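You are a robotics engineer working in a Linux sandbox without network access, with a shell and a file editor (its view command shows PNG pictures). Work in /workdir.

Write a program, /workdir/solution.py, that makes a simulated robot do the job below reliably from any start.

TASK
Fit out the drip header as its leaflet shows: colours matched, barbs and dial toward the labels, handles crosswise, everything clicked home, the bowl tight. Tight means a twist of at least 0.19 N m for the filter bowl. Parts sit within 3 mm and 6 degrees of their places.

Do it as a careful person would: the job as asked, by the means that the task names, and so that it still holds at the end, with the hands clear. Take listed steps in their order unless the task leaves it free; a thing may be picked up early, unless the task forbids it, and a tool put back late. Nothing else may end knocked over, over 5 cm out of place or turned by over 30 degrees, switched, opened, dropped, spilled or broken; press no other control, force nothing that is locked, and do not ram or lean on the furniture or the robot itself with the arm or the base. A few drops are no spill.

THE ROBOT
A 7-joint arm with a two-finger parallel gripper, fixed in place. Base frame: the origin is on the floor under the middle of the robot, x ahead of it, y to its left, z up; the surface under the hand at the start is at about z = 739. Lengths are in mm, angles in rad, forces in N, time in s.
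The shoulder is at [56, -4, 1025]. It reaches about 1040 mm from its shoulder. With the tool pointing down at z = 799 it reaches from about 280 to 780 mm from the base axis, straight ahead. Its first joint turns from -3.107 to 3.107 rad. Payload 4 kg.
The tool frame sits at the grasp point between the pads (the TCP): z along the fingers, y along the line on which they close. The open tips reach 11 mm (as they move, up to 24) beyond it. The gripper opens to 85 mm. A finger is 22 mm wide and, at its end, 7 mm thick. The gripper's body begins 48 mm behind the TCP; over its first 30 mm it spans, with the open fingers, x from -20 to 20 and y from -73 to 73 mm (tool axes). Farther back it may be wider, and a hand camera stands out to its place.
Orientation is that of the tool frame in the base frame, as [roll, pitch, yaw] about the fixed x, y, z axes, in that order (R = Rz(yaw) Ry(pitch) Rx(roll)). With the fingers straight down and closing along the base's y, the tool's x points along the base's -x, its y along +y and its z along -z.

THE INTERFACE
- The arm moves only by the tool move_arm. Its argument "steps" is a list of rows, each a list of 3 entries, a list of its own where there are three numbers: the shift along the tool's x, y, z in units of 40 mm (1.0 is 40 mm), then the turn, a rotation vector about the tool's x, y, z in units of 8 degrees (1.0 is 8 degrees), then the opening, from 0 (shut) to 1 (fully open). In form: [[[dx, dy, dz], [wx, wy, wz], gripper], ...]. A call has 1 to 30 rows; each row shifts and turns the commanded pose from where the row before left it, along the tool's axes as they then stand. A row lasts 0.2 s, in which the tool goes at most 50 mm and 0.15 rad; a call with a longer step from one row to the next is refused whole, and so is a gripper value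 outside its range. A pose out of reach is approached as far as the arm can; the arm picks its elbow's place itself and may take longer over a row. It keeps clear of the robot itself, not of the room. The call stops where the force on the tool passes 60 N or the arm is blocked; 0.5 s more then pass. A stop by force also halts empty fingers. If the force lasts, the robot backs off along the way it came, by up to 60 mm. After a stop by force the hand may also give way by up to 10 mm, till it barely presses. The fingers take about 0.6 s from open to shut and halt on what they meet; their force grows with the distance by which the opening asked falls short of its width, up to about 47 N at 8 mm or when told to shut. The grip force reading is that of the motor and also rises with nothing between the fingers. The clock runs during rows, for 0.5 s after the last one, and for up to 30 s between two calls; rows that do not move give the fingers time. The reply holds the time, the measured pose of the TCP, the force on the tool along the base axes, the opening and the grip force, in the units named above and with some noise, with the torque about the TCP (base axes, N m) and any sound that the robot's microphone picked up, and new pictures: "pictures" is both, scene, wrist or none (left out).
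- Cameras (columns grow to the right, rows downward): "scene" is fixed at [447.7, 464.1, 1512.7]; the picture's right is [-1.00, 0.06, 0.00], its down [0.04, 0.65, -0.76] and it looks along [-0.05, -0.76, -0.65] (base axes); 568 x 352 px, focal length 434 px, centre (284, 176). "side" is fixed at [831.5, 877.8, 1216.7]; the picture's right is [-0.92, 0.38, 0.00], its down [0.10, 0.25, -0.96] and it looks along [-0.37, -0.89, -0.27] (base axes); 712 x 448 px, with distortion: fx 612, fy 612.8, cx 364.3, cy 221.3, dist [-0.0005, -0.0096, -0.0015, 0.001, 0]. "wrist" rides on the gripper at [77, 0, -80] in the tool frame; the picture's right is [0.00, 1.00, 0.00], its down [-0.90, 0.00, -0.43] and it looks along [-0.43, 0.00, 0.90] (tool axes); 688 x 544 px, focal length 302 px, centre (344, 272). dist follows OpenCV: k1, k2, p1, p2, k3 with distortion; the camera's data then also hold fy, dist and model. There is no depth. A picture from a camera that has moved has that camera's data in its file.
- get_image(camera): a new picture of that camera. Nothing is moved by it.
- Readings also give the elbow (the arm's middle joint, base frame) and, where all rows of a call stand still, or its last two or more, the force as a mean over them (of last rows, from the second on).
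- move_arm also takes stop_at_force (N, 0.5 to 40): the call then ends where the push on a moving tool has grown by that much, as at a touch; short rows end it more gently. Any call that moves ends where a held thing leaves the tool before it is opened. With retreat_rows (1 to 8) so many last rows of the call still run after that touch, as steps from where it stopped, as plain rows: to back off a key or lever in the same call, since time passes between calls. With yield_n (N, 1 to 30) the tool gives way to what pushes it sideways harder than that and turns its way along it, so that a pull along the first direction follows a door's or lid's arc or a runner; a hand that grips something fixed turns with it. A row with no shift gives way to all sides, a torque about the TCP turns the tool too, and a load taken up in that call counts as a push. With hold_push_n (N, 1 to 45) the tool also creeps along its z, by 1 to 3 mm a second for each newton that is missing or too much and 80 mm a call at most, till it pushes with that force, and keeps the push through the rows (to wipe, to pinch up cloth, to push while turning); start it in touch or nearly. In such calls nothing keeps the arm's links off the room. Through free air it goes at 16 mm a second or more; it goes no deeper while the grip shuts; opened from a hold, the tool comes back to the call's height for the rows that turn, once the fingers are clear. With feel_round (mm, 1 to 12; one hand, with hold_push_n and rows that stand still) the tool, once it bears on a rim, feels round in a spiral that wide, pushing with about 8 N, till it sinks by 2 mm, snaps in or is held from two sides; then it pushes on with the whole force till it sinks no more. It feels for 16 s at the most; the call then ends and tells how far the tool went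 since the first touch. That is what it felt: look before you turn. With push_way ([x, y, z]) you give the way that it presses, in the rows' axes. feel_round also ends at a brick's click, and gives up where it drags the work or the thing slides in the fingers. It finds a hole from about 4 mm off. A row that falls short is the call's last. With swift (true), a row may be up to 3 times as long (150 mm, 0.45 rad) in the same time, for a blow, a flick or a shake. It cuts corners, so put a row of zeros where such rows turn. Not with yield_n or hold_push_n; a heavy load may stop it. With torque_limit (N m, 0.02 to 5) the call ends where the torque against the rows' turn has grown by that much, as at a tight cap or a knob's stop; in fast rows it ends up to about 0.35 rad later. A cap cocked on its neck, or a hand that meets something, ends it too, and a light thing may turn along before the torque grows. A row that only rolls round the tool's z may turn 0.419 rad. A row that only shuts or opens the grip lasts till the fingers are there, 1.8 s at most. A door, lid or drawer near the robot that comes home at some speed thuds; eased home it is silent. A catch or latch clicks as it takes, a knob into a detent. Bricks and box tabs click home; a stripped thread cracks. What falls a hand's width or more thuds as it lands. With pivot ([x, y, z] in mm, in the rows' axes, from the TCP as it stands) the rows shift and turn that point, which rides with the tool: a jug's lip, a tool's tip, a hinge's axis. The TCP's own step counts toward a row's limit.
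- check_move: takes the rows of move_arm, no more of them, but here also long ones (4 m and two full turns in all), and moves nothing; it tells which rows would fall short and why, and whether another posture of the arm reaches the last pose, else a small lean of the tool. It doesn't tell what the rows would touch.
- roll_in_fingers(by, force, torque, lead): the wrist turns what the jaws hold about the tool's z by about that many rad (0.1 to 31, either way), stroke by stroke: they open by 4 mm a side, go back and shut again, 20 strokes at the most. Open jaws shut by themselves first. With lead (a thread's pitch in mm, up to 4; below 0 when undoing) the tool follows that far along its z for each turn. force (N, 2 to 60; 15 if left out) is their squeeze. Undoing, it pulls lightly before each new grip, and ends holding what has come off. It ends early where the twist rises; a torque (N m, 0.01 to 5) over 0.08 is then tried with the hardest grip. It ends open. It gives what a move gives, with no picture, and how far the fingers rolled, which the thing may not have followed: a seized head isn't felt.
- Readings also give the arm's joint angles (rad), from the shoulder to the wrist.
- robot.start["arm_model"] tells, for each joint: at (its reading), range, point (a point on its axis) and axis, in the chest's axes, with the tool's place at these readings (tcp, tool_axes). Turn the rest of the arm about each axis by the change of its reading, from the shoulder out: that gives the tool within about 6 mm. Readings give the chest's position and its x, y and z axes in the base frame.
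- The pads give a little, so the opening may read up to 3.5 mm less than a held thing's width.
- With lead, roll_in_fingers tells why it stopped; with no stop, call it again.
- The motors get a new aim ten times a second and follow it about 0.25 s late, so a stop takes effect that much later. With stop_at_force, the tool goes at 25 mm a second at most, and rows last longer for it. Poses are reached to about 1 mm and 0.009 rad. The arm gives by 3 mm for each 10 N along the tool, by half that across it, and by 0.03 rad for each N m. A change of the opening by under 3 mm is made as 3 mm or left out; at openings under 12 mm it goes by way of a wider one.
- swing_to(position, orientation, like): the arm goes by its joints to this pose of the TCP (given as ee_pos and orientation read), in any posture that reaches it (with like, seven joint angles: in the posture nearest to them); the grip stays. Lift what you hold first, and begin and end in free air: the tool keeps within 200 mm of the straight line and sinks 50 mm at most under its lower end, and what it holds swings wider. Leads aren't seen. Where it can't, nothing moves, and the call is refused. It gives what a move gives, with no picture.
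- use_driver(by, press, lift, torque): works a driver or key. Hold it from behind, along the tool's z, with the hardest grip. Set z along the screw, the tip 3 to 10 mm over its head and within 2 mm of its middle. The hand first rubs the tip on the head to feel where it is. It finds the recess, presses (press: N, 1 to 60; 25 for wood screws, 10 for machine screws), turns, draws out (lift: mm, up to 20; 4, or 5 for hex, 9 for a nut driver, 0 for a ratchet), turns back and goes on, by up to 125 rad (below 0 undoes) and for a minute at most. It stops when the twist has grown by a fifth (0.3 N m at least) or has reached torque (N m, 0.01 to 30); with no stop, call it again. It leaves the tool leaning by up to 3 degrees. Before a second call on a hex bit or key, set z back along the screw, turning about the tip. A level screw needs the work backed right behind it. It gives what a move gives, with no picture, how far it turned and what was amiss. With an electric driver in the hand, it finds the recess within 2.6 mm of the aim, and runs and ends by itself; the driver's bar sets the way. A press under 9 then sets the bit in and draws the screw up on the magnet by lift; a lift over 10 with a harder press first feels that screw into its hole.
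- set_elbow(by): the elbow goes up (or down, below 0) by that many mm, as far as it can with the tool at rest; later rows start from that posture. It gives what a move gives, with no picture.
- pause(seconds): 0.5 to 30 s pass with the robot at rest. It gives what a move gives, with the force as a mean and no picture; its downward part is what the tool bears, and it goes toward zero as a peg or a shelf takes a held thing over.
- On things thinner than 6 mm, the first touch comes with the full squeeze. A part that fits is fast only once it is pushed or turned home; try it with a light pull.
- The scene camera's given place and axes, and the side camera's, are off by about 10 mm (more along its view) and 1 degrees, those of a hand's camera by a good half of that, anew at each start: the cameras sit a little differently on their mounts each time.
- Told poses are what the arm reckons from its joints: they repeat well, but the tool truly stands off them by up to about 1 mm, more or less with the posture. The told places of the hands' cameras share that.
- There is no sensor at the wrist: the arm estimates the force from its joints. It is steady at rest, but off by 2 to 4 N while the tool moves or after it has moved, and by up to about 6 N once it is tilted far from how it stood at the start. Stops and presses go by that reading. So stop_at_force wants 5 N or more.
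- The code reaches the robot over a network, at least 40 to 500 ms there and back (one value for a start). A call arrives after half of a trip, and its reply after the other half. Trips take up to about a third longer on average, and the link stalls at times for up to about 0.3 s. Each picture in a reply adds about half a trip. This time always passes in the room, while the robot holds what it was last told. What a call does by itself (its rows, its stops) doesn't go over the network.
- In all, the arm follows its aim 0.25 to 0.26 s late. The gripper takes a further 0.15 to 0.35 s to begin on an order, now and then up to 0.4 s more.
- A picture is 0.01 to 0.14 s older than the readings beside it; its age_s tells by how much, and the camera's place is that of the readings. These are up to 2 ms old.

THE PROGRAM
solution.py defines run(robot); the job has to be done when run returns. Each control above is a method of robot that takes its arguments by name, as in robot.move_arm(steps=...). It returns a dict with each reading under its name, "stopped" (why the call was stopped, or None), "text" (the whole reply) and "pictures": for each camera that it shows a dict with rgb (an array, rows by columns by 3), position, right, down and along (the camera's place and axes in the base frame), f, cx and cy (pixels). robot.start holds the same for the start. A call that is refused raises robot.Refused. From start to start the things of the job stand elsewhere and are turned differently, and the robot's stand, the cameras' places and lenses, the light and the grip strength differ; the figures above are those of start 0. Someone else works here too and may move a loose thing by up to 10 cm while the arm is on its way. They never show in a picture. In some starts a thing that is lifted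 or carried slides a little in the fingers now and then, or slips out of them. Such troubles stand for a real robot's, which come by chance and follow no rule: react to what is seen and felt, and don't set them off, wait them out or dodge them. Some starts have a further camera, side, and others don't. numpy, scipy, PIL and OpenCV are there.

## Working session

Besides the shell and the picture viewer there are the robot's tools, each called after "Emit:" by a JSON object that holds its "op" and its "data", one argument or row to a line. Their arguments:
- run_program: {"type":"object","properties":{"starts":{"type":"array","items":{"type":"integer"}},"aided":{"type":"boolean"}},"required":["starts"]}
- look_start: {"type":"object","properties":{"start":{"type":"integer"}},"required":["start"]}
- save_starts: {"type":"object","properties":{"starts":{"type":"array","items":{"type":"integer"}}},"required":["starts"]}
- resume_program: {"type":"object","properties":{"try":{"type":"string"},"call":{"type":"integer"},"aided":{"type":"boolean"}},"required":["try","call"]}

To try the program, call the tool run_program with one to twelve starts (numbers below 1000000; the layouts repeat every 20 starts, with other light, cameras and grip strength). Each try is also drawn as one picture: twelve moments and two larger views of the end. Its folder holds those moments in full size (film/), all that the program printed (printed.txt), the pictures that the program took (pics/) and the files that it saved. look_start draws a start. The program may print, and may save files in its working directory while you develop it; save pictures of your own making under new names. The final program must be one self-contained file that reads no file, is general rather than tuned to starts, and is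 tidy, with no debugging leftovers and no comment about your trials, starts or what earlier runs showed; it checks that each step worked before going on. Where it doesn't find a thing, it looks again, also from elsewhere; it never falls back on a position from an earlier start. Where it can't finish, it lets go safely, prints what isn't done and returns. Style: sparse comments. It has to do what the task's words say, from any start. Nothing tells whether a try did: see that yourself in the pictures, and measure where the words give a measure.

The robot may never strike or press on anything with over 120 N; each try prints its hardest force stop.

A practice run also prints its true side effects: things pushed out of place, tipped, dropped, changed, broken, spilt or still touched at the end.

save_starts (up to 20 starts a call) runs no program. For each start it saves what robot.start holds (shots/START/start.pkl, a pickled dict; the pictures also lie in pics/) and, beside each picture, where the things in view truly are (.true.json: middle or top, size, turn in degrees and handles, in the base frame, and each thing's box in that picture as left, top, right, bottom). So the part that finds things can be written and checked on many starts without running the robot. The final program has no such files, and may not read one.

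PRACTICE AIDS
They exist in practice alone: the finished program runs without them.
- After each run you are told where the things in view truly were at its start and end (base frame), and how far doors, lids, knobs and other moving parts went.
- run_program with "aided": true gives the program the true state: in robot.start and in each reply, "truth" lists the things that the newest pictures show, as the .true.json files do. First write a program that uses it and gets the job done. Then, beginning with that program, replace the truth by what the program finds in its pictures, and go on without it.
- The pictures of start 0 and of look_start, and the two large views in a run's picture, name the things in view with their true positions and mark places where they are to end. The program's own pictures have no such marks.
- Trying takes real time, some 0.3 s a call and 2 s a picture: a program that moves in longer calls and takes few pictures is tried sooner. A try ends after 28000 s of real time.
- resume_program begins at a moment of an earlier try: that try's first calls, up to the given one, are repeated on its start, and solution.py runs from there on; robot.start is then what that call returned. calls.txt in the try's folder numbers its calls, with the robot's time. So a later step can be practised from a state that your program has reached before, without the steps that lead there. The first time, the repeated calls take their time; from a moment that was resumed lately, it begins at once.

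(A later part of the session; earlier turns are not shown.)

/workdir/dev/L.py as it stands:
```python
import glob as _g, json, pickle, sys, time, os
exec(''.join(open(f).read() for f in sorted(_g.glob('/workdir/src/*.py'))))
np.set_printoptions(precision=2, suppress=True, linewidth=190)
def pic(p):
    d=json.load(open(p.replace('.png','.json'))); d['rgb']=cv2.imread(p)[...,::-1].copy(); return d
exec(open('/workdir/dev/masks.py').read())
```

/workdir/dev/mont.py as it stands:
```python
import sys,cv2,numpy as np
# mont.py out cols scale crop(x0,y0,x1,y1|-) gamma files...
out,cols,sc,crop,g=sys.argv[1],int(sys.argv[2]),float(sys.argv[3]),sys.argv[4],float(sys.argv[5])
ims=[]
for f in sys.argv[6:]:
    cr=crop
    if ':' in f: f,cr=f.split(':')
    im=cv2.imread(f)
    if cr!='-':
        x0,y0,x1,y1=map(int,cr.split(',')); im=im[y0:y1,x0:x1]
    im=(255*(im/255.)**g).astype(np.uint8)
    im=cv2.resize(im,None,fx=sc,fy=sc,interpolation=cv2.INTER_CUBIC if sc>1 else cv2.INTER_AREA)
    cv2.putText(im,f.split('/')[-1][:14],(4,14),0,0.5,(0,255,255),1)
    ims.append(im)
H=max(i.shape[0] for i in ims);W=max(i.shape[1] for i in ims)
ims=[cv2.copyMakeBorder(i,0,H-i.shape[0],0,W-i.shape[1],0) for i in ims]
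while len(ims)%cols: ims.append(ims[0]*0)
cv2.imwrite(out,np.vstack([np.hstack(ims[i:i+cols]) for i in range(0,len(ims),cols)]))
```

Emit:
{"op": "run_program", "data": {
  "starts": [73,74,75,76,77,78,79,80,81,82,83,84]
}}

```text
start 73: the program ran to its end; ended at 1378 s after 810 calls; force stops 0; side effects: none; picture: runs/023_start73/film.png
truly, at the start (base frame, mm): filter disc pack middle [554.0, 534.0, 771.0], turned -42.0 degrees; red flow cartridge middle [310.0, -98.0, 755.0], turned -140.0 degrees; green flow cartridge middle [627.0, -221.0, 755.0], turned 1.0 degrees; yellow flow cartridge middle [701.0, -307.0, 755.0], turned 146.0 degrees; blue flow cartridge middle [564.0, -188.0, 755.0], turned -159.0 degrees; filter spine middle [436.0, 501.0, 791.0], turned -120.0 degrees; filter bowl middle [658.0, 243.0, 766.0], turned 52.0 degrees; pressure gauge middle [349.0, 190.0, 750.0], turned 142.0 degrees; red line tap middle [795.0, -156.0, 753.0], turned 143.0 degrees; red tap handle middle [755.0, -276.0, 747.0], turned 84.0 degrees; green line tap middle [604.0, -307.0, 753.0], turned 179.0 degrees; green tap handle middle [330.0, -300.0, 747.0], turned -84.0 degrees; yellow line tap middle [444.0, 37.0, 753.0], turned -158.0 degrees; yellow tap handle middle [355.0, -51.0, 747.0], turned 5.0 degrees; blue line tap middle [634.0, 68.0, 756.0], turned -42.0 degrees; blue tap handle middle [638.0, 151.0, 747.0], turned 94.0 degrees
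truly, at the end (base frame, mm): filter disc pack middle [563.0, 301.0, 841.0], turned -25.0 degrees; red flow cartridge middle [563.0, 169.0, 813.0], turned -110.0 degrees; green flow cartridge middle [564.0, 104.0, 813.0], turned 30.0 degrees; yellow flow cartridge middle [564.0, 40.0, 813.0], turned 176.0 degrees; blue flow cartridge middle [564.0, -24.0, 813.0], turned -142.0 degrees; filter spine middle [563.0, 300.0, 843.0], turned -140.0 degrees; filter bowl middle [563.0, 300.0, 851.0], turned 126.0 degrees; pressure gauge middle [563.0, 232.0, 832.0], turned -90.0 degrees; red line tap middle [553.0, 168.0, 828.0], turned -91.0 degrees; red tap handle middle [563.0, 168.0, 858.0], turned 90.0 degrees; green line tap middle [553.0, 104.0, 828.0], turned -91.0 degrees; green tap handle middle [563.0, 104.0, 858.0], turned 90.0 degrees; yellow line tap middle [552.0, 40.0, 828.0], turned -90.0 degrees; yellow tap handle middle [563.0, 40.0, 858.0], turned 91.0 degrees; blue line tap middle [553.0, -24.0, 828.0], turned -89.0 degrees; blue tap handle middle [563.0, -24.0, 858.0], turned 91.0 degrees
The drip header is fitted out.

start 74: the program ran to its end; ended at 2100 s after 974 calls; force stops 0; side effects: none; picture: runs/023_start74/film.png
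truly, at the start (base frame, mm): filter disc pack middle [690.0, -76.0, 771.0], turned -108.0 degrees; red flow cartridge middle [304.0, -479.0, 755.0], turned -149.0 degrees; green flow cartridge middle [134.0, -493.0, 755.0], turned 176.0 degrees; yellow flow cartridge middle [103.0, -660.0, 755.0], turned -144.0 degrees; blue flow cartridge middle [271.0, -367.0, 755.0], turned -74.0 degrees; filter spine middle [648.0, 51.0, 791.0], turned -153.0 degrees; filter bowl middle [646.0, -265.0, 766.0], turned 34.0 degrees; pressure gauge middle [514.0, -122.0, 750.0], turned -114.0 degrees; red line tap middle [444.0, -440.0, 756.0], turned 18.0 degrees; red tap handle middle [30.0, -613.0, 747.0], turned 15.0 degrees; green line tap middle [146.0, -398.0, 753.0], turned 103.0 degrees; green tap handle middle [442.0, -790.0, 747.0], turned 145.0 degrees; yellow line tap middle [561.0, -363.0, 753.0], turned -33.0 degrees; yellow tap handle middle [317.0, -325.0, 747.0], turned 176.0 degrees; blue line tap middle [266.0, -606.0, 753.0], turned 107.0 degrees; blue tap handle middle [208.0, -683.0, 747.0], turned 117.0 degrees
truly, at the end (base frame, mm): filter disc pack middle [690.0, -76.0, 771.0], turned -108.0 degrees; red flow cartridge middle [482.0, -315.0, 813.0], turned 49.0 degrees; green flow cartridge middle [437.0, -360.0, 813.0], turned -152.0 degrees; yellow flow cartridge middle [392.0, -405.0, 813.0], turned -99.0 degrees; blue flow cartridge middle [346.0, -451.0, 813.0], turned -74.0 degrees; filter spine middle [648.0, 51.0, 791.0], turned -153.0 degrees; filter bowl middle [646.0, -265.0, 766.0], turned 34.0 degrees; pressure gauge middle [532.0, -261.0, 824.0], turned -135.0 degrees; red line tap middle [474.0, -307.0, 828.0], turned -134.0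 degrees; red tap handle middle [482.0, -314.0, 858.0], turned -134.0 degrees; green line tap middle [429.0, -352.0, 828.0], turned -134.0 degrees; green tap handle middle [436.0, -360.0, 858.0], turned -134.0 degrees; yellow line tap middle [384.0, -398.0, 828.0], turned -135.0 degrees; yellow tap handle middle [391.0, -405.0, 858.0], turned -134.0 degrees; blue line tap middle [338.0, -443.0, 828.0], turned -135.0 degrees; blue tap handle middle [346.0, -450.0, 858.0], turned 45.0 degrees
Not fitted: gauge, spine, disc pack, bowl

start 75: the program ran to its end; ended at 1461 s after 855 calls; force stops 0; side effects: none; picture: runs/023_start75/film.png
truly, at the start (base frame, mm): filter disc pack middle [605.0, 365.0, 771.0], turned 113.0 degrees; red flow cartridge middle [767.0, -270.0, 755.0], turned -176.0 degrees; green flow cartridge middle [676.0, -385.0, 755.0], turned -35.0 degrees; yellow flow cartridge middle [817.0, -156.0, 755.0], turned -76.0 degrees; blue flow cartridge middle [646.0, -227.0, 755.0], turned 70.0 degrees; filter spine middle [454.0, 427.0, 791.0], turned -91.0 degrees; filter bowl middle [559.0, 612.0, 766.0], turned -138.0 degrees; pressure gauge middle [604.0, 180.0, 750.0], turned 69.0 degrees; red line tap middle [297.0, -87.0, 753.0], turned 125.0 degrees; red tap handle middle [403.0, -66.0, 747.0], turned 8.0 degrees; green line tap middle [552.0, -456.0, 753.0], turned 134.0 degrees; green tap handle middle [288.0, -225.0, 747.0], turned 74.0 degrees; yellow line tap middle [631.0, -156.0, 753.0], turned 73.0 degrees; yellow tap handle middle [393.0, -369.0, 747.0], turned -156.0 degrees; blue line tap middle [380.0, -240.0, 753.0], turned -89.0 degrees; blue tap handle middle [393.0, -15.0, 747.0], turned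 -37.0 degrees
truly, at the end (base frame, mm): filter disc pack middle [513.0, 250.0, 841.0], turned 120.0 degrees; red flow cartridge middle [514.0, 118.0, 813.0], turned -146.0 degrees; green flow cartridge middle [514.0, 54.0, 813.0], turned -8.0 degrees; blue flow cartridge middle [514.0, -74.0, 813.0], turned 72.0 degrees; filter spine middle [513.0, 250.0, 843.0], turned -106.0 degrees; filter bowl middle [513.0, 250.0, 851.0], turned 87.0 degrees; pressure gauge middle [513.0, 182.0, 832.0], turned -90.0 degrees; red line tap middle [503.0, 118.0, 828.0], turned -91.0 degrees; red tap handle middle [513.0, 118.0, 858.0], turned -90.0 degrees; green line tap middle [503.0, 54.0, 828.0], turned -91.0 degrees; green tap handle middle [513.0, 54.0, 858.0], turned -90.0 degrees; yellow line tap middle [502.0, -10.0, 828.0], turned -90.0 degrees; yellow tap handle middle [513.0, -10.0, 858.0], turned 90.0 degrees; blue line tap middle [503.0, -74.0, 828.0], turned -91.0 degrees; blue tap handle middle [513.0, -74.0, 858.0], turned -91.0 degrees; filter parts holder middle [453.0, 387.0, 749.0], turned -91.0 degrees
blue handle: the fingers missed the blue handle
The drip header is fitted out.

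start 76: the program ran to its end; ended at 2066 s after 993 calls; force stops 0; side effects: none; picture: runs/023_start76/film.png
truly, at the start (base frame, mm): filter disc pack middle [623.0, -352.0, 771.0], turned 31.0 degrees; red flow cartridge middle [487.0, -529.0, 755.0], turned 176.0 degrees; green flow cartridge middle [204.0, -696.0, 755.0], turned 53.0 degrees; yellow flow cartridge middle [507.0, -613.0, 755.0], turned -60.0 degrees; blue flow cartridge middle [158.0, -701.0, 755.0], turned -131.0 degrees; filter spine middle [675.0, -60.0, 791.0], turned -132.0 degrees; filter bowl middle [786.0, -225.0, 766.0], turned -18.0 degrees; pressure gauge middle [755.0, 2.0, 750.0], turned -32.0 degrees; red line tap middle [430.0, -567.0, 753.0], turned -125.0 degrees; red tap handle middle [86.0, -583.0, 747.0], turned 64.0 degrees; green line tap middle [312.0, -662.0, 753.0], turned -6.0 degrees; green tap handle middle [366.0, -220.0, 747.0], turned 34.0 degrees; yellow line tap middle [546.0, -479.0, 753.0], turned 105.0 degrees; yellow tap handle middle [392.0, -636.0, 747.0], turned 10.0 degrees; blue line tap middle [285.0, -330.0, 753.0], turned -69.0 degrees; blue tap handle middle [408.0, -285.0, 747.0], turned 155.0 degrees
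truly, at the end (base frame, mm): filter disc pack middle [611.0, -257.0, 841.0], turned 108.0 degrees; red flow cartridge middle [517.0, -350.0, 813.0], turned -112.0 degrees; green flow cartridge middle [472.0, -396.0, 813.0], turned 83.0 degrees; yellow flow cartridge middle [427.0, -441.0, 813.0], turned -45.0 degrees; blue flow cartridge middle [382.0, -486.0, 813.0], turned -111.0 degrees; filter spine middle [610.0, -257.0, 843.0], turned -162.0 degrees; filter bowl middle [610.0, -257.0, 851.0], turned -56.0 degrees; pressure gauge middle [562.0, -305.0, 832.0], turned -135.0 degrees; red line tap middle [509.0, -343.0, 828.0], turned -135.0 degrees; red tap handle middle [517.0, -350.0, 858.0], turned -134.0 degrees; green line tap middle [464.0, -388.0, 828.0], turned -135.0 degrees; green tap handle middle [472.0, -395.0, 858.0], turned 45.0 degrees; yellow line tap middle [419.0, -433.0, 828.0], turned -135.0 degrees; yellow tap handle middle [426.0, -441.0, 858.0], turned -135.0 degrees; blue line tap middle [374.0, -478.0, 828.0], turned -135.0 degrees; blue tap handle middle [381.0, -486.0, 858.0], turned -134.0 degrees
green tap: the arm stopped on its way: the held thing left the tool; the commanded pose is now the measured one
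green tap: the arm stopped on its way: stopped in row 1: the held thing left the tool; the commanded pose is now the measured one
green handle: the fingers missed the green handle
bowl: the arm stopped on its way: the held thing left the tool; the commanded pose is now the measured one
bowl: the arm stopped: stopped in row 3: the held thing left the tool; the commanded pose is now the measured one
The drip header is fitted out.

start 77: the program ran to its end; ended at 1398 s after 806 calls; force stops 0; side effects: none; picture: runs/023_start77/film.png
truly, at the start (base frame, mm): filter disc pack middle [685.0, 432.0, 771.0], turned -36.0 degrees; red flow cartridge middle [517.0, -126.0, 755.0], turned -141.0 degrees; green flow cartridge middle [566.0, -351.0, 755.0], turned -133.0 degrees; yellow flow cartridge middle [823.0, -130.0, 755.0], turned 124.0 degrees; blue flow cartridge middle [639.0, -367.0, 755.0], turned 3.0 degrees; filter spine middle [509.0, 472.0, 791.0], turned -87.0 degrees; filter bowl middle [323.0, 337.0, 766.0], turned 100.0 degrees; pressure gauge middle [399.0, 229.0, 750.0], turned 67.0 degrees; red line tap middle [254.0, -130.0, 753.0], turned 158.0 degrees; red tap handle middle [570.0, -143.0, 747.0], turned 62.0 degrees; green line tap middle [325.0, -301.0, 753.0], turned 116.0 degrees; green tap handle middle [420.0, -75.0, 747.0], turned 93.0 degrees; yellow line tap middle [581.0, 85.0, 753.0], turned 157.0 degrees; yellow tap handle middle [625.0, -15.0, 747.0], turned -107.0 degrees; blue line tap middle [765.0, -273.0, 753.0], turned -134.0 degrees; blue tap handle middle [528.0, -297.0, 747.0], turned 17.0 degrees
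truly, at the end (base frame, mm): filter disc pack middle [513.0, 250.0, 841.0], turned -15.0 degrees; red flow cartridge middle [514.0, 118.0, 813.0], turned -30.0 degrees; green flow cartridge middle [514.0, 54.0, 813.0], turned -103.0 degrees; yellow flow cartridge middle [514.0, -10.0, 813.0], turned 95.0 degrees; blue flow cartridge middle [514.0, -74.0, 813.0], turned 17.0 degrees; filter spine middle [513.0, 250.0, 843.0], turned -99.0 degrees; filter bowl middle [513.0, 250.0, 851.0], turned 120.0 degrees; pressure gauge middle [513.0, 182.0, 832.0], turned -91.0 degrees; red line tap middle [502.0, 118.0, 828.0], turned -90.0 degrees; red tap handle middle [513.0, 118.0, 858.0], turned 91.0 degrees; green line tap middle [503.0, 54.0, 828.0], turned -91.0 degrees; green tap handle middle [513.0, 54.0, 858.0], turned 90.0 degrees; yellow line tap middle [503.0, -10.0, 828.0], turned -90.0 degrees; yellow tap handle middle [513.0, -10.0, 858.0], turned 91.0 degrees; blue line tap middle [503.0, -74.0, 828.0], turned -90.0 degrees; blue tap handle middle [513.0, -74.0, 858.0], turned -90.0 degrees
gauge: it has turned in the fingers
The drip header is fitted out.

start 78: the program ran to its end; ended at 1671 s after 826 calls; force stops 0; side effects: none; picture: runs/023_start78/film.png
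truly, at the start (base frame, mm): filter disc pack middle [676.0, 444.0, 771.0], turned 168.0 degrees; red flow cartridge middle [523.0, -126.0, 755.0], turned 3.0 degrees; green flow cartridge middle [386.0, 102.0, 755.0], turned -109.0 degrees; yellow flow cartridge middle [707.0, -249.0, 755.0], turned 4.0 degrees; blue flow cartridge middle [710.0, -104.0, 755.0], turned 29.0 degrees; filter spine middle [348.0, 519.0, 791.0], turned -102.0 degrees; filter bowl middle [517.0, 456.0, 766.0], turned -175.0 degrees; pressure gauge middle [359.0, 214.0, 750.0], turned -136.0 degrees; red line tap middle [315.0, -10.0, 753.0], turned 143.0 degrees; red tap handle middle [626.0, -221.0, 747.0], turned -103.0 degrees; green line tap middle [345.0, -298.0, 753.0], turned 44.0 degrees; green tap handle middle [611.0, -49.0, 747.0], turned 158.0 degrees; yellow line tap middle [586.0, 69.0, 753.0], turned 104.0 degrees; yellow tap handle middle [361.0, -117.0, 747.0], turned -26.0 degrees; blue line tap middle [542.0, -203.0, 753.0], turned 88.0 degrees; blue tap handle middle [615.0, -287.0, 747.0], turned -127.0 degrees
truly, at the end (base frame, mm): filter disc pack middle [513.0, 351.0, 841.0], turned 169.0 degrees; red flow cartridge middle [513.0, 218.0, 813.0], turned 47.0 degrees; green flow cartridge middle [513.0, 154.0, 813.0], turned -111.0 degrees; yellow flow cartridge middle [513.0, 90.0, 813.0], turned 30.0 degrees; blue flow cartridge middle [513.0, 26.0, 813.0], turned 41.0 degrees; filter spine middle [513.0, 350.0, 843.0], turned -118.0 degrees; filter bowl middle [513.0, 350.0, 851.0], turned 116.0 degrees; pressure gauge middle [513.0, 282.0, 832.0], turned -90.0 degrees; red line tap middle [502.0, 218.0, 828.0], turned -90.0 degrees; red tap handle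 middle [513.0, 218.0, 858.0], turned 91.0 degrees; green line tap middle [503.0, 154.0, 828.0], turned -90.0 degrees; green tap handle middle [513.0, 154.0, 858.0], turned -90.0 degrees; yellow line tap middle [503.0, 90.0, 828.0], turned -89.0 degrees; yellow tap handle middle [513.0, 90.0, 858.0], turned 91.0 degrees; blue line tap middle [502.0, 26.0, 828.0], turned -90.0 degrees; blue tap handle middle [513.0, 26.0, 858.0], turned -90.0 degrees
yellow tap: the arm stopped on its way: stopped in row 6: the held thing left the tool; the commanded pose is now the measured one
blue tap: there is no free way there
gauge: it has turned in the fingers
The drip header is fitted out.

start 79: the program ran to its end; ended at 1840 s after 1145 calls; force stops 0; side effects: dh bowl on the floor; picture: runs/023_start79/film.png
truly, at the start (base frame, mm): filter disc pack middle [603.0, 47.0, 771.0], turned 168.0 degrees; red flow cartridge middle [567.0, -29.0, 755.0], turned 100.0 degrees; green flow cartridge middle [748.0, -152.0, 755.0], turned 156.0 degrees; yellow flow cartridge middle [354.0, -226.0, 755.0], turned 139.0 degrees; blue flow cartridge middle [527.0, -236.0, 755.0], turned -19.0 degrees; filter spine middle [564.0, 393.0, 791.0], turned -79.0 degrees; filter bowl middle [352.0, 355.0, 766.0], turned -153.0 degrees; pressure gauge middle [469.0, 387.0, 750.0], turned 77.0 degrees; red line tap middle [573.0, -448.0, 753.0], turned 15.0 degrees; red tap handle middle [271.0, -87.0, 747.0], turned -81.0 degrees; green line tap middle [463.0, -435.0, 753.0], turned 38.0 degrees; green tap handle middle [542.0, -135.0, 747.0], turned 139.0 degrees; yellow line tap middle [637.0, -98.0, 753.0], turned -48.0 degrees; yellow tap handle middle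 [689.0, -329.0, 747.0], turned 71.0 degrees; blue line tap middle [598.0, -287.0, 753.0], turned -40.0 degrees; blue tap handle middle [393.0, -55.0, 747.0], turned -55.0 degrees
truly, at the end (base frame, mm): filter disc pack middle [514.0, 251.0, 841.0], turned -127.0 degrees; red flow cartridge middle [514.0, 118.0, 813.0], turned 116.0 degrees; green flow cartridge middle [514.0, 54.0, 813.0], turned 173.0 degrees; yellow flow cartridge middle [514.0, -10.0, 813.0], turned 169.0 degrees; blue flow cartridge middle [514.0, -74.0, 813.0], turned -4.0 degrees; filter spine middle [513.0, 250.0, 843.0], turned -93.0 degrees; filter bowl middle [273.0, 1557.0, 26.0], turned -22.0 degrees; pressure gauge middle [513.0, 182.0, 832.0], turned -90.0 degrees; red line tap middle [502.0, 118.0, 828.0], turned -90.0 degrees; red tap handle middle [513.0, 118.0, 858.0], turned -90.0 degrees; green line tap middle [502.0, 54.0, 828.0], turned -90.0 degrees; green tap handle middle [513.0, 54.0, 858.0], turned 91.0 degrees; yellow line tap middle [503.0, -10.0, 828.0], turned -91.0 degrees; yellow tap handle middle [513.0, -10.0, 858.0], turned 90.0 degrees; blue line tap middle [503.0, -74.0, 828.0], turned -91.0 degrees; blue tap handle middle [513.0, -74.0, 858.0], turned -89.0 degrees
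gauge: the arm stopped: stopped in row 3: the held thing left the tool; the commanded pose is now the measured one
gauge: the gauge is not seen in its seat
disc pack: the arm stopped on its way: stopped in row 4: the held thing left the tool; the commanded pose is now the measured one
bowl: the bowl is nowhere to be seen
bowl: the bowl is nowhere to be seen
bowl: the bowl is nowhere to be seen
bowl: the bowl is nowhere to be seen
Not fitted: bowl

start 80: the program ran to its end; ended at 1380 s after 805 calls; force stops 0; side effects: none; picture: runs/023_start80/film.png
truly, at the start (base frame, mm): filter disc pack middle [336.0, -152.0, 771.0], turned -140.0 degrees; red flow cartridge middle [237.0, -597.0, 755.0], turned 155.0 degrees; green flow cartridge middle [241.0, -787.0, 755.0], turned 57.0 degrees; yellow flow cartridge middle [282.0, -332.0, 755.0], turned -163.0 degrees; blue flow cartridge middle [405.0, -573.0, 755.0], turned -20.0 degrees; filter spine middle [717.0, 3.0, 791.0], turned -135.0 degrees; filter bowl middle [632.0, -289.0, 766.0], turned 62.0 degrees; pressure gauge middle [369.0, -170.0, 773.0], turned -34.0 degrees; red line tap middle [294.0, -254.0, 753.0], turned 168.0 degrees; red tap handle middle [210.0, -639.0, 747.0], turned -101.0 degrees; green line tap middle [26.0, -664.0, 753.0], turned -163.0 degrees; green tap handle middle [494.0, -480.0, 747.0], turned 39.0 degrees; yellow line tap middle [280.0, -679.0, 753.0], turned -49.0 degrees; yellow tap handle middle [345.0, -543.0, 747.0], turned 140.0 degrees; blue line tap middle [129.0, -375.0, 753.0], turned 146.0 degrees; blue tap handle middle [378.0, -617.0, 747.0], turned -102.0 degrees
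truly, at the end (base frame, mm): filter disc pack middle [575.0, -222.0, 841.0], turned -104.0 degrees; red flow cartridge middle [482.0, -315.0, 813.0], turned -146.0 degrees; green flow cartridge middle [437.0, -360.0, 813.0], turned -170.0 degrees; yellow flow cartridge middle [392.0, -405.0, 813.0], turned -149.0 degrees; blue flow cartridge middle [346.0, -451.0, 813.0], turned 2.0 degrees; filter spine middle [575.0, -221.0, 843.0], turned -163.0 degrees; filter bowl middle [575.0, -221.0, 851.0], turned 16.0 degrees; pressure gauge middle [527.0, -269.0, 832.0], turned -134.0 degrees; red line tap middle [474.0, -307.0, 828.0], turned -136.0 degrees; red tap handle middle [482.0, -314.0, 858.0], turned 44.0 degrees; green line tap middle [429.0, -352.0, 828.0], turned -135.0 degrees; green tap handle middle [436.0, -360.0, 858.0], turned 45.0 degrees; yellow line tap middle [384.0, -398.0, 828.0], turned -135.0 degrees; yellow tap handle middle [391.0, -405.0, 858.0], turned 46.0 degrees; blue line tap middle [338.0, -443.0, 828.0], turned -133.0 degrees; blue tap handle middle [346.0, -450.0, 858.0], turned -134.0 degrees
The drip header is fitted out.

start 81: the program ran to its end; ended at 1429 s after 817 calls; force stops 0; side effects: none; picture: runs/023_start81/film.png
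truly, at the start (base frame, mm): filter disc pack middle [600.0, 23.0, 771.0], turned 22.0 degrees; red flow cartridge middle [625.0, -240.0, 755.0], turned 67.0 degrees; green flow cartridge middle [401.0, -20.0, 755.0], turned -31.0 degrees; yellow flow cartridge middle [539.0, -379.0, 755.0], turned -82.0 degrees; blue flow cartridge middle [610.0, -284.0, 755.0], turned 95.0 degrees; filter spine middle [512.0, 348.0, 791.0], turned -95.0 degrees; filter bowl middle [611.0, 292.0, 766.0], turned 94.0 degrees; pressure gauge middle [400.0, 424.0, 750.0], turned 84.0 degrees; red line tap middle [596.0, -340.0, 753.0], turned 91.0 degrees; red tap handle middle [562.0, -569.0, 747.0], turned 148.0 degrees; green line tap middle [627.0, -427.0, 753.0], turned -90.0 degrees; green tap handle middle [373.0, -304.0, 747.0], turned 152.0 degrees; yellow line tap middle [613.0, -113.0, 753.0], turned 70.0 degrees; yellow tap handle middle [757.0, -293.0, 747.0], turned 148.0 degrees; blue line tap middle [245.0, -366.0, 753.0], turned -66.0 degrees; blue tap handle middle [521.0, -431.0, 747.0], turned -155.0 degrees
truly, at the end (base frame, mm): filter disc pack middle [513.0, 150.0, 841.0], turned 95.0 degrees; red flow cartridge middle [513.0, 18.0, 813.0], turned 131.0 degrees; green flow cartridge middle [514.0, -46.0, 813.0], turned -31.0 degrees; yellow flow cartridge middle [514.0, -110.0, 813.0], turned -97.0 degrees; blue flow cartridge middle [513.0, -174.0, 813.0], turned 110.0 degrees; filter spine middle [513.0, 150.0, 843.0], turned -110.0 degrees; filter bowl middle [513.0, 150.0, 851.0], turned -49.0 degrees; pressure gauge middle [513.0, 82.0, 832.0], turned -90.0 degrees; red line tap middle [503.0, 18.0, 828.0], turned -89.0 degrees; red tap handle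 middle [513.0, 18.0, 858.0], turned -89.0 degrees; green line tap middle [502.0, -46.0, 828.0], turned -90.0 degrees; green tap handle middle [513.0, -46.0, 858.0], turned 90.0 degrees; yellow line tap middle [502.0, -110.0, 828.0], turned -90.0 degrees; yellow tap handle middle [513.0, -110.0, 858.0], turned 90.0 degrees; blue line tap middle [503.0, -174.0, 828.0], turned -88.0 degrees; blue tap handle middle [513.0, -174.0, 858.0], turned 92.0 degrees
gauge: the gauge is not seen in its seat
The drip header is fitted out.

start 82: the program ran to its end; ended at 1868 s after 1026 calls; force stops 0; side effects: none; picture: runs/023_start82/film.png
truly, at the start (base frame, mm): filter disc pack middle [543.0, -429.0, 771.0], turned 165.0 degrees; red flow cartridge middle [271.0, -573.0, 755.0], turned -103.0 degrees; green flow cartridge middle [-22.0, -499.0, 755.0], turned 104.0 degrees; yellow flow cartridge middle [129.0, -454.0, 755.0], turned 161.0 degrees; blue flow cartridge middle [251.0, -418.0, 755.0], turned -68.0 degrees; filter spine middle [613.0, -12.0, 791.0], turned -106.0 degrees; filter bowl middle [656.0, -205.0, 766.0], turned 160.0 degrees; pressure gauge middle [806.0, -280.0, 750.0], turned -51.0 degrees; red line tap middle [208.0, -783.0, 753.0], turned 43.0 degrees; red tap handle middle [51.0, -439.0, 747.0], turned 119.0 degrees; green line tap middle [26.0, -708.0, 753.0], turned -19.0 degrees; green tap handle middle [140.0, -398.0, 747.0], turned -49.0 degrees; yellow line tap middle [382.0, -756.0, 753.0], turned -127.0 degrees; yellow tap handle middle [201.0, -389.0, 747.0], turned -147.0 degrees; blue line tap middle [203.0, -669.0, 753.0], turned -79.0 degrees; blue tap handle middle [280.0, -252.0, 747.0],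 turned -128.0 degrees
truly, at the end (base frame, mm): filter disc pack middle [540.0, -257.0, 841.0], turned -145.0 degrees; green flow cartridge middle [401.0, -395.0, 813.0], turned 162.0 degrees; yellow flow cartridge middle [356.0, -441.0, 813.0], turned 172.0 degrees; blue flow cartridge middle [311.0, -486.0, 813.0], turned -67.0 degrees; filter spine middle [540.0, -256.0, 843.0], turned -134.0 degrees; filter bowl middle [540.0, -256.0, 851.0], turned 16.0 degrees; pressure gauge middle [492.0, -305.0, 832.0], turned -137.0 degrees; red line tap middle [439.0, -342.0, 828.0], turned -135.0 degrees; red tap handle middle [446.0, -350.0, 858.0], turned -135.0 degrees; green line tap middle [394.0, -388.0, 828.0], turned -134.0 degrees; green tap handle middle [401.0, -395.0, 858.0], turned -135.0 degrees; yellow line tap middle [348.0, -434.0, 828.0], turned -130.0 degrees; yellow tap handle middle [356.0, -440.0, 858.0], turned -133.0 degrees; blue line tap middle [303.0, -478.0, 828.0], turned -135.0 degrees; blue tap handle middle [311.0, -486.0, 858.0], turned -134.0 degrees; filter parts holder middle [602.0, -51.0, 749.0], turned -106.0 degrees
yellow cartridge: the arm stopped on its way: stopped in row 11: the held thing left the tool; the commanded pose is now the measured one
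yellow cartridge: the arm stopped on its way: the held thing left the tool; the commanded pose is now the measured one
yellow cartridge: the arm stopped on its way: the held thing left the tool; the commanded pose is now the measured one
red tap: the arm stopped: stopped in row 3: the held thing left the tool; the commanded pose is now the measured one
blue handle: the fingers missed the blue handle
gauge: the arm stopped: stopped in row 3: the held thing left the tool; the commanded pose is now the measured one
gauge: the gauge is not seen in its seat
The drip header is fitted out.

start 83: the program ran to its end; ended at 1503 s after 849 calls; force stops 0; side effects: none; picture: runs/023_start83/film.png
truly, at the start (base frame, mm): filter disc pack middle [553.0, -457.0, 771.0], turned -97.0 degrees; red flow cartridge middle [315.0, -415.0, 755.0], turned 120.0 degrees; green flow cartridge middle [441.0, -565.0, 755.0], turned 64.0 degrees; yellow flow cartridge middle [336.0, -679.0, 755.0], turned 52.0 degrees; blue flow cartridge middle [285.0, -670.0, 755.0], turned -21.0 degrees; filter spine middle [648.0, -82.0, 791.0], turned -110.0 degrees; filter bowl middle [419.0, -185.0, 766.0], turned 73.0 degrees; pressure gauge middle [782.0, -32.0, 750.0], turned 124.0 degrees; red line tap middle [365.0, -630.0, 753.0], turned -118.0 degrees; red tap handle middle [24.0, -721.0, 747.0], turned -103.0 degrees; green line tap middle [308.0, -737.0, 753.0], turned 130.0 degrees; green tap handle middle [242.0, -712.0, 747.0], turned 145.0 degrees; yellow line tap middle [88.0, -430.0, 753.0], turned -159.0 degrees; yellow tap handle middle [357.0, -834.0, 747.0], turned -150.0 degrees; blue line tap middle [487.0, -517.0, 753.0], turned 176.0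 degrees; blue tap handle middle [162.0, -480.0, 747.0], turned 170.0 degrees
truly, at the end (base frame, mm): filter disc pack middle [576.0, -292.0, 841.0], turned -52.0 degrees; red flow cartridge middle [482.0, -386.0, 813.0], turned 124.0 degrees; green flow cartridge middle [437.0, -431.0, 813.0], turned 76.0 degrees; yellow flow cartridge middle [391.0, -476.0, 813.0], turned 64.0 degrees; filter spine middle [575.0, -292.0, 843.0], turned -123.0 degrees; filter bowl middle [575.0, -292.0, 851.0], turned 3.0 degrees; pressure gauge middle [527.0, -340.0, 832.0], turned -135.0 degrees; red line tap middle [474.0, -378.0, 828.0], turned -134.0 degrees; red tap handle middle [482.0, -385.0, 858.0], turned -134.0 degrees; green line tap middle [429.0, -423.0, 828.0], turned -135.0 degrees; green tap handle middle [436.0, -431.0, 858.0], turned 45.0 degrees; yellow line tap middle [384.0, -468.0, 828.0], turned -135.0 degrees; yellow tap handle middle [391.0, -476.0, 858.0], turned -134.0 degrees; blue line tap middle [338.0, -514.0, 828.0], turned -134.0 degrees; blue tap handle middle [346.0, -521.0, 858.0], turned 45.0 degrees; filter parts holder middle [635.0, -120.0, 749.0], turned -110.0 degrees
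green tap: it has slipped out of the fingers
The drip header is fitted out.

start 84: the program ran to its end; ended at 1415 s after 790 calls; force stops 0; side effects: none; picture: runs/023_start84/film.png
truly, at the start (base frame, mm): filter disc pack middle [361.0, 71.0, 771.0], turned -177.0 degrees; red flow cartridge middle [518.0, -486.0, 755.0], turned -177.0 degrees; green flow cartridge middle [595.0, -46.0, 755.0], turned -21.0 degrees; yellow flow cartridge middle [476.0, -536.0, 755.0], turned 80.0 degrees; blue flow cartridge middle [530.0, -269.0, 755.0], turned 112.0 degrees; filter spine middle [561.0, 287.0, 791.0], turned -60.0 degrees; filter bowl middle [555.0, 458.0, 766.0], turned 73.0 degrees; pressure gauge middle [403.0, 191.0, 750.0], turned -30.0 degrees; red line tap middle [630.0, -157.0, 753.0], turned 84.0 degrees; red tap handle middle [741.0, -178.0, 747.0], turned 23.0 degrees; green line tap middle [295.0, -226.0, 753.0], turned -165.0 degrees; green tap handle middle [300.0, -88.0, 747.0], turned 81.0 degrees; yellow line tap middle [702.0, -404.0, 753.0], turned 142.0 degrees; yellow tap handle middle [373.0, -46.0, 747.0], turned 20.0 degrees; blue line tap middle [291.0, -352.0, 753.0], turned 168.0 degrees; blue tap handle middle [388.0, -295.0, 747.0], turned -96.0 degrees
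truly, at the end (base frame, mm): filter disc pack middle [514.0, 150.0, 841.0], turned -150.0 degrees; red flow cartridge middle [514.0, 18.0, 813.0], turned -130.0 degrees; green flow cartridge middle [514.0, -46.0, 813.0], turned -16.0 degrees; yellow flow cartridge middle [514.0, -110.0, 813.0], turned 126.0 degrees; blue flow cartridge middle [514.0, -174.0, 813.0], turned 130.0 degrees; filter spine middle [513.0, 150.0, 843.0], turned -72.0 degrees; filter bowl middle [513.0, 150.0, 851.0], turned -144.0 degrees; pressure gauge middle [513.0, 82.0, 832.0], turned -90.0 degrees; red line tap middle [503.0, 18.0, 828.0], turned -92.0 degrees; red tap handle middle [513.0, 18.0, 858.0], turned 89.0 degrees; green line tap middle [503.0, -46.0, 828.0], turned -90.0 degrees; green tap handle middle [513.0, -46.0, 858.0], turned 91.0 degrees; yellow line tap middle [502.0, -110.0, 828.0], turned -90.0 degrees; yellow tap handle middle [513.0, -110.0, 858.0], turned 90.0 degrees; blue line tap middle [502.0, -174.0, 828.0], turned -90.0 degrees; blue tap handle middle [513.0, -174.0, 858.0], turned -89.0 degrees
The drip header is fitted out.
```

View /workdir/runs/023_start74/film.png

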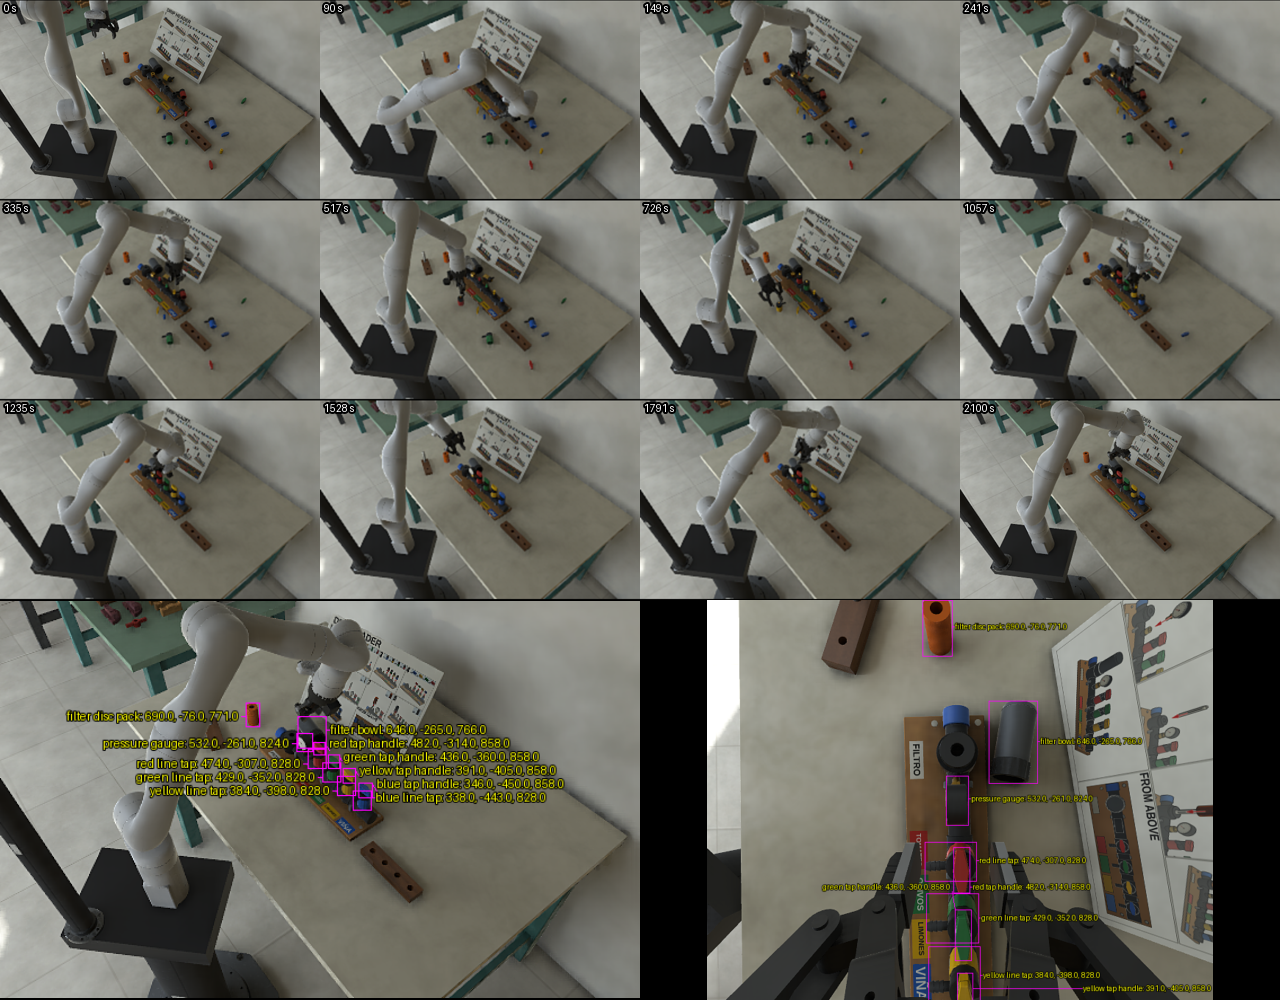

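```bash
cd /workdir; head -3 runs/023_start74/calls.txt | cut -c1-300; wc -l runs/023_start74/calls.txt; ls runs/023_start74/pics | grep wrist.png | tail -90 | tr '\n' ' '; cat dev/pp.py | head -30; cat dev/rp.py | head -40
```

```text
1 7.0 s move_arm
2 8.8 s move_arm
3 9.1 s get_image
972 runs/023_start74/calls.txt
724_wrist.png 727_wrist.png 731_wrist.png 742_wrist.png 750_wrist.png 753_wrist.png 756_wrist.png 759_wrist.png 762_wrist.png 764_wrist.png 768_wrist.png 771_wrist.png 773_wrist.png 775_wrist.png 778_wrist.png 780_wrist.png 782_wrist.png 784_wrist.png 788_wrist.png 791_wrist.png 793_wrist.png 795_wrist.png 798_wrist.png 801_wrist.png 803_wrist.png 805_wrist.png 809_wrist.png 812_wrist.png 814_wrist.png 816_wrist.png 822_wrist.png 824_wrist.png 828_wrist.png 835_wrist.png 838_wrist.png 840_wrist.png 842_wrist.png 845_wrist.png 847_wrist.png 852_wrist.png 854_wrist.png 857_wrist.png 862_wrist.png 865_wrist.png 867_wrist.png 869_wrist.png 873_wrist.png 876_wrist.png 878_wrist.png 882_wrist.png 884_wrist.png 887_wrist.png 891_wrist.png 893_wrist.png 895_wrist.png 899_wrist.png 901_wrist.png 904_wrist.png 907_wrist.png 909_wrist.png 911_wrist.png 914_wrist.png 917_wrist.png 920_wrist.png 924_wrist.png 926_wrist.png 928_wrist.png 930_wrist.png 932_wrist.png 934_wrist.png 936_wrist.png 938_wrist.png 941_wrist.png 943_wrist.png 945_wrist.png 948_wrist.png 950_wrist.png 953_wrist.png 958_wrist.png 962_wrist.png 965_wrist.png 969_wrist.png 973_wrist.png 975_wrist.png 978_wrist.png 980_wrist.png 984_wrist.png 994_wrist.png 997_wrist.png 999_wrist.png # pp.py run:pic ... : montage of wrist pictures (log numbering), middle crop
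import sys,glob,cv2,numpy as np
ims=[]
for a in [a for a in sys.argv[1:] if ':' in a]:
    r,n=a.split(':'); f=sorted(glob.glob(f'/workdir/runs/{r}/pics/*_wrist.png'))[int(n)]; im=cv2.imread(f)
    im=(255*(im/255.)**.7).astype(np.uint8); im=im if '-f' in sys.argv else im[150:500,170:520]
    im=cv2.resize(im,(400,400*im.shape[0]//im.shape[1])); cv2.putText(im,a[4:],(4,16),0,.5,(0,0,255)); ims.append(im)
c=min(len(ims),4 if len(ims)!=6 else 3)
while len(ims)%c: ims.append(ims[0]*0)
cv2.imwrite('/tmp/m.png',np.vstack([np.hstack(ims[k:k+c]) for k in range(0,len(ims),c)]))
# helpers to reload pictures and states of a logged run
exec(open('/workdir/dev/L.py').read())
def load_state(run,call=None,pic_no=None):
    d=f'/workdir/runs/{run}'
    if call is None:
        heads=[(int(c),int(p)) for c,p in __import__('re').findall(r'## .* c(\d+) t\d+ pic(\d+)',open(d+'/log.txt').read())]
        call=[c for c,p in heads if p<pic_no][-1]
    s=pickle.load(open(f'{d}/state_{call}.pkl','rb')); sc=Scene(s['H'],list(COLOURS)); sc.white=s['white']; sc.leaflet=Solid(s['leaflet'],'print')
    for t in sc.things:
        T,last,t.home,t.fitted,t.moves,*l=s['things'][str(t)]; t.put(T,l[0] if l else EXPECTED); t.last=last
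    sc.by={str(t):t for t in sc.things}; sc.eye=s['eye']; sc.model=Kinematics.__new__(Kinematics); vars(sc.model).update(s['model'])
    return sc
def view_of(run,n,sc,gap):
    return View(pic(sorted(_g.glob(f'/workdir/runs/{run}/pics/*_wrist.png'))[n]),gap,sc.eye,sc)
def overlay(v,solids,im=None,col=(0,255,0)):
    im=gam(v,.7) if im is None else im
    for s in solids:
        p=v.cast(s)
        if len(p): cv2.polylines(im,[cv2.convexHull(np.rint(p*8).astype(np.int32))],True,col,1,cv2.LINE_AA,3)
    return im
```

```bash
cd /workdir && sed -n 675,760p runs/023_start74/calls.txt | awk '{printf "%s:%s:%s  ", $1,$2,substr($4,1,5)}'; echo; ls runs/023_start74/pics | grep wrist.png | awk -F_ '$1>690 && $1<830{printf "%s ",$1}'; cd runs/023_start74/pics; python3 /workdir/dev/mont.py /tmp/m.png 4 0.9 150,130,540,500 0.7 $(ls *_wrist.png | awk -F_ '$1>712 && $1<775' | head -12)
```

```text
675:1220.1:move_  676:1221.5:move_  677:1225.7:swing  678:1226.0:get_i  679:1229.0:move_  680:1230.8:move_  681:1231.8:move_  682:1232.8:move_  683:1233.8:move_  684:1235.3:move_  685:1243.6:move_  686:1245.6:move_  687:1246.8:move_  688:1247.2:get_i  689:1249.9:move_  690:1253.2:move_  691:1255.2:move_  692:1257.2:move_  693:1259.2:move_  694:1261.2:move_  695:1263.0:move_  696:1263.3:get_i  697:1265.2:move_  698:1266.6:move_  699:1266.8:get_i  700:1268.2:move_  701:1271.3:swing  702:1271.6:get_i  703:1275.3:swing  704:1279.2:swing  705:1279.5:get_i  706:1284.5:move_  707:1287.8:move_  708:1288.0:get_i  709:1293.7:swing  710:1294.0:get_i  711:1299.0:swing  712:1302.8:swing  713:1303.1:get_i  714:1308.4:move_  715:1311.7:move_  716:1312.0:get_i  717:1321.1:swing  718:1321.3:get_i  719:1328.8:swing  720:1329.0:get_i  721:1335.4:move_  722:1341.1:move_  723:1341.4:get_i  724:1348.0:swing  725:1348.3:get_i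  726:1353.5:move_  727:1353.8:get_i  728:1370.1:swing  729:1370.4:get_i  730:1374.6:swing  731:1378.5:swing  732:1378.8:get_i  733:1382.5:move_  734:1386.1:swing  735:1386.5:get_i  736:1393.3:move_  737:1393.7:get_i  738:1408.4:swing  739:1408.7:get_i  740:1413.5:swing  741:1417.8:swing  742:1418.0:get_i  743:1422.5:move_  744:1426.8:swing  745:1427.1:get_i  746:1431.4:move_  747:1431.7:get_i  748:1441.0:swing  749:1441.3:get_i  750:1446.2:swing  751:1450.1:swing  752:1450.4:get_i  753:1454.7:move_  754:1459.0:swing  755:1459.3:get_i  756:1463.7:move_  757:1464.0:get_i  758:1471.2:move_  759:1471.5:get_i  760:1474.1:move_  
695 706 709 711 715 718 724 727 731 742 750 753 756 759 762 764 768 771 773 775 778 780 782 784 788 791 793 795 798 801 803 805 809 812 814 816 822 824 828 
```

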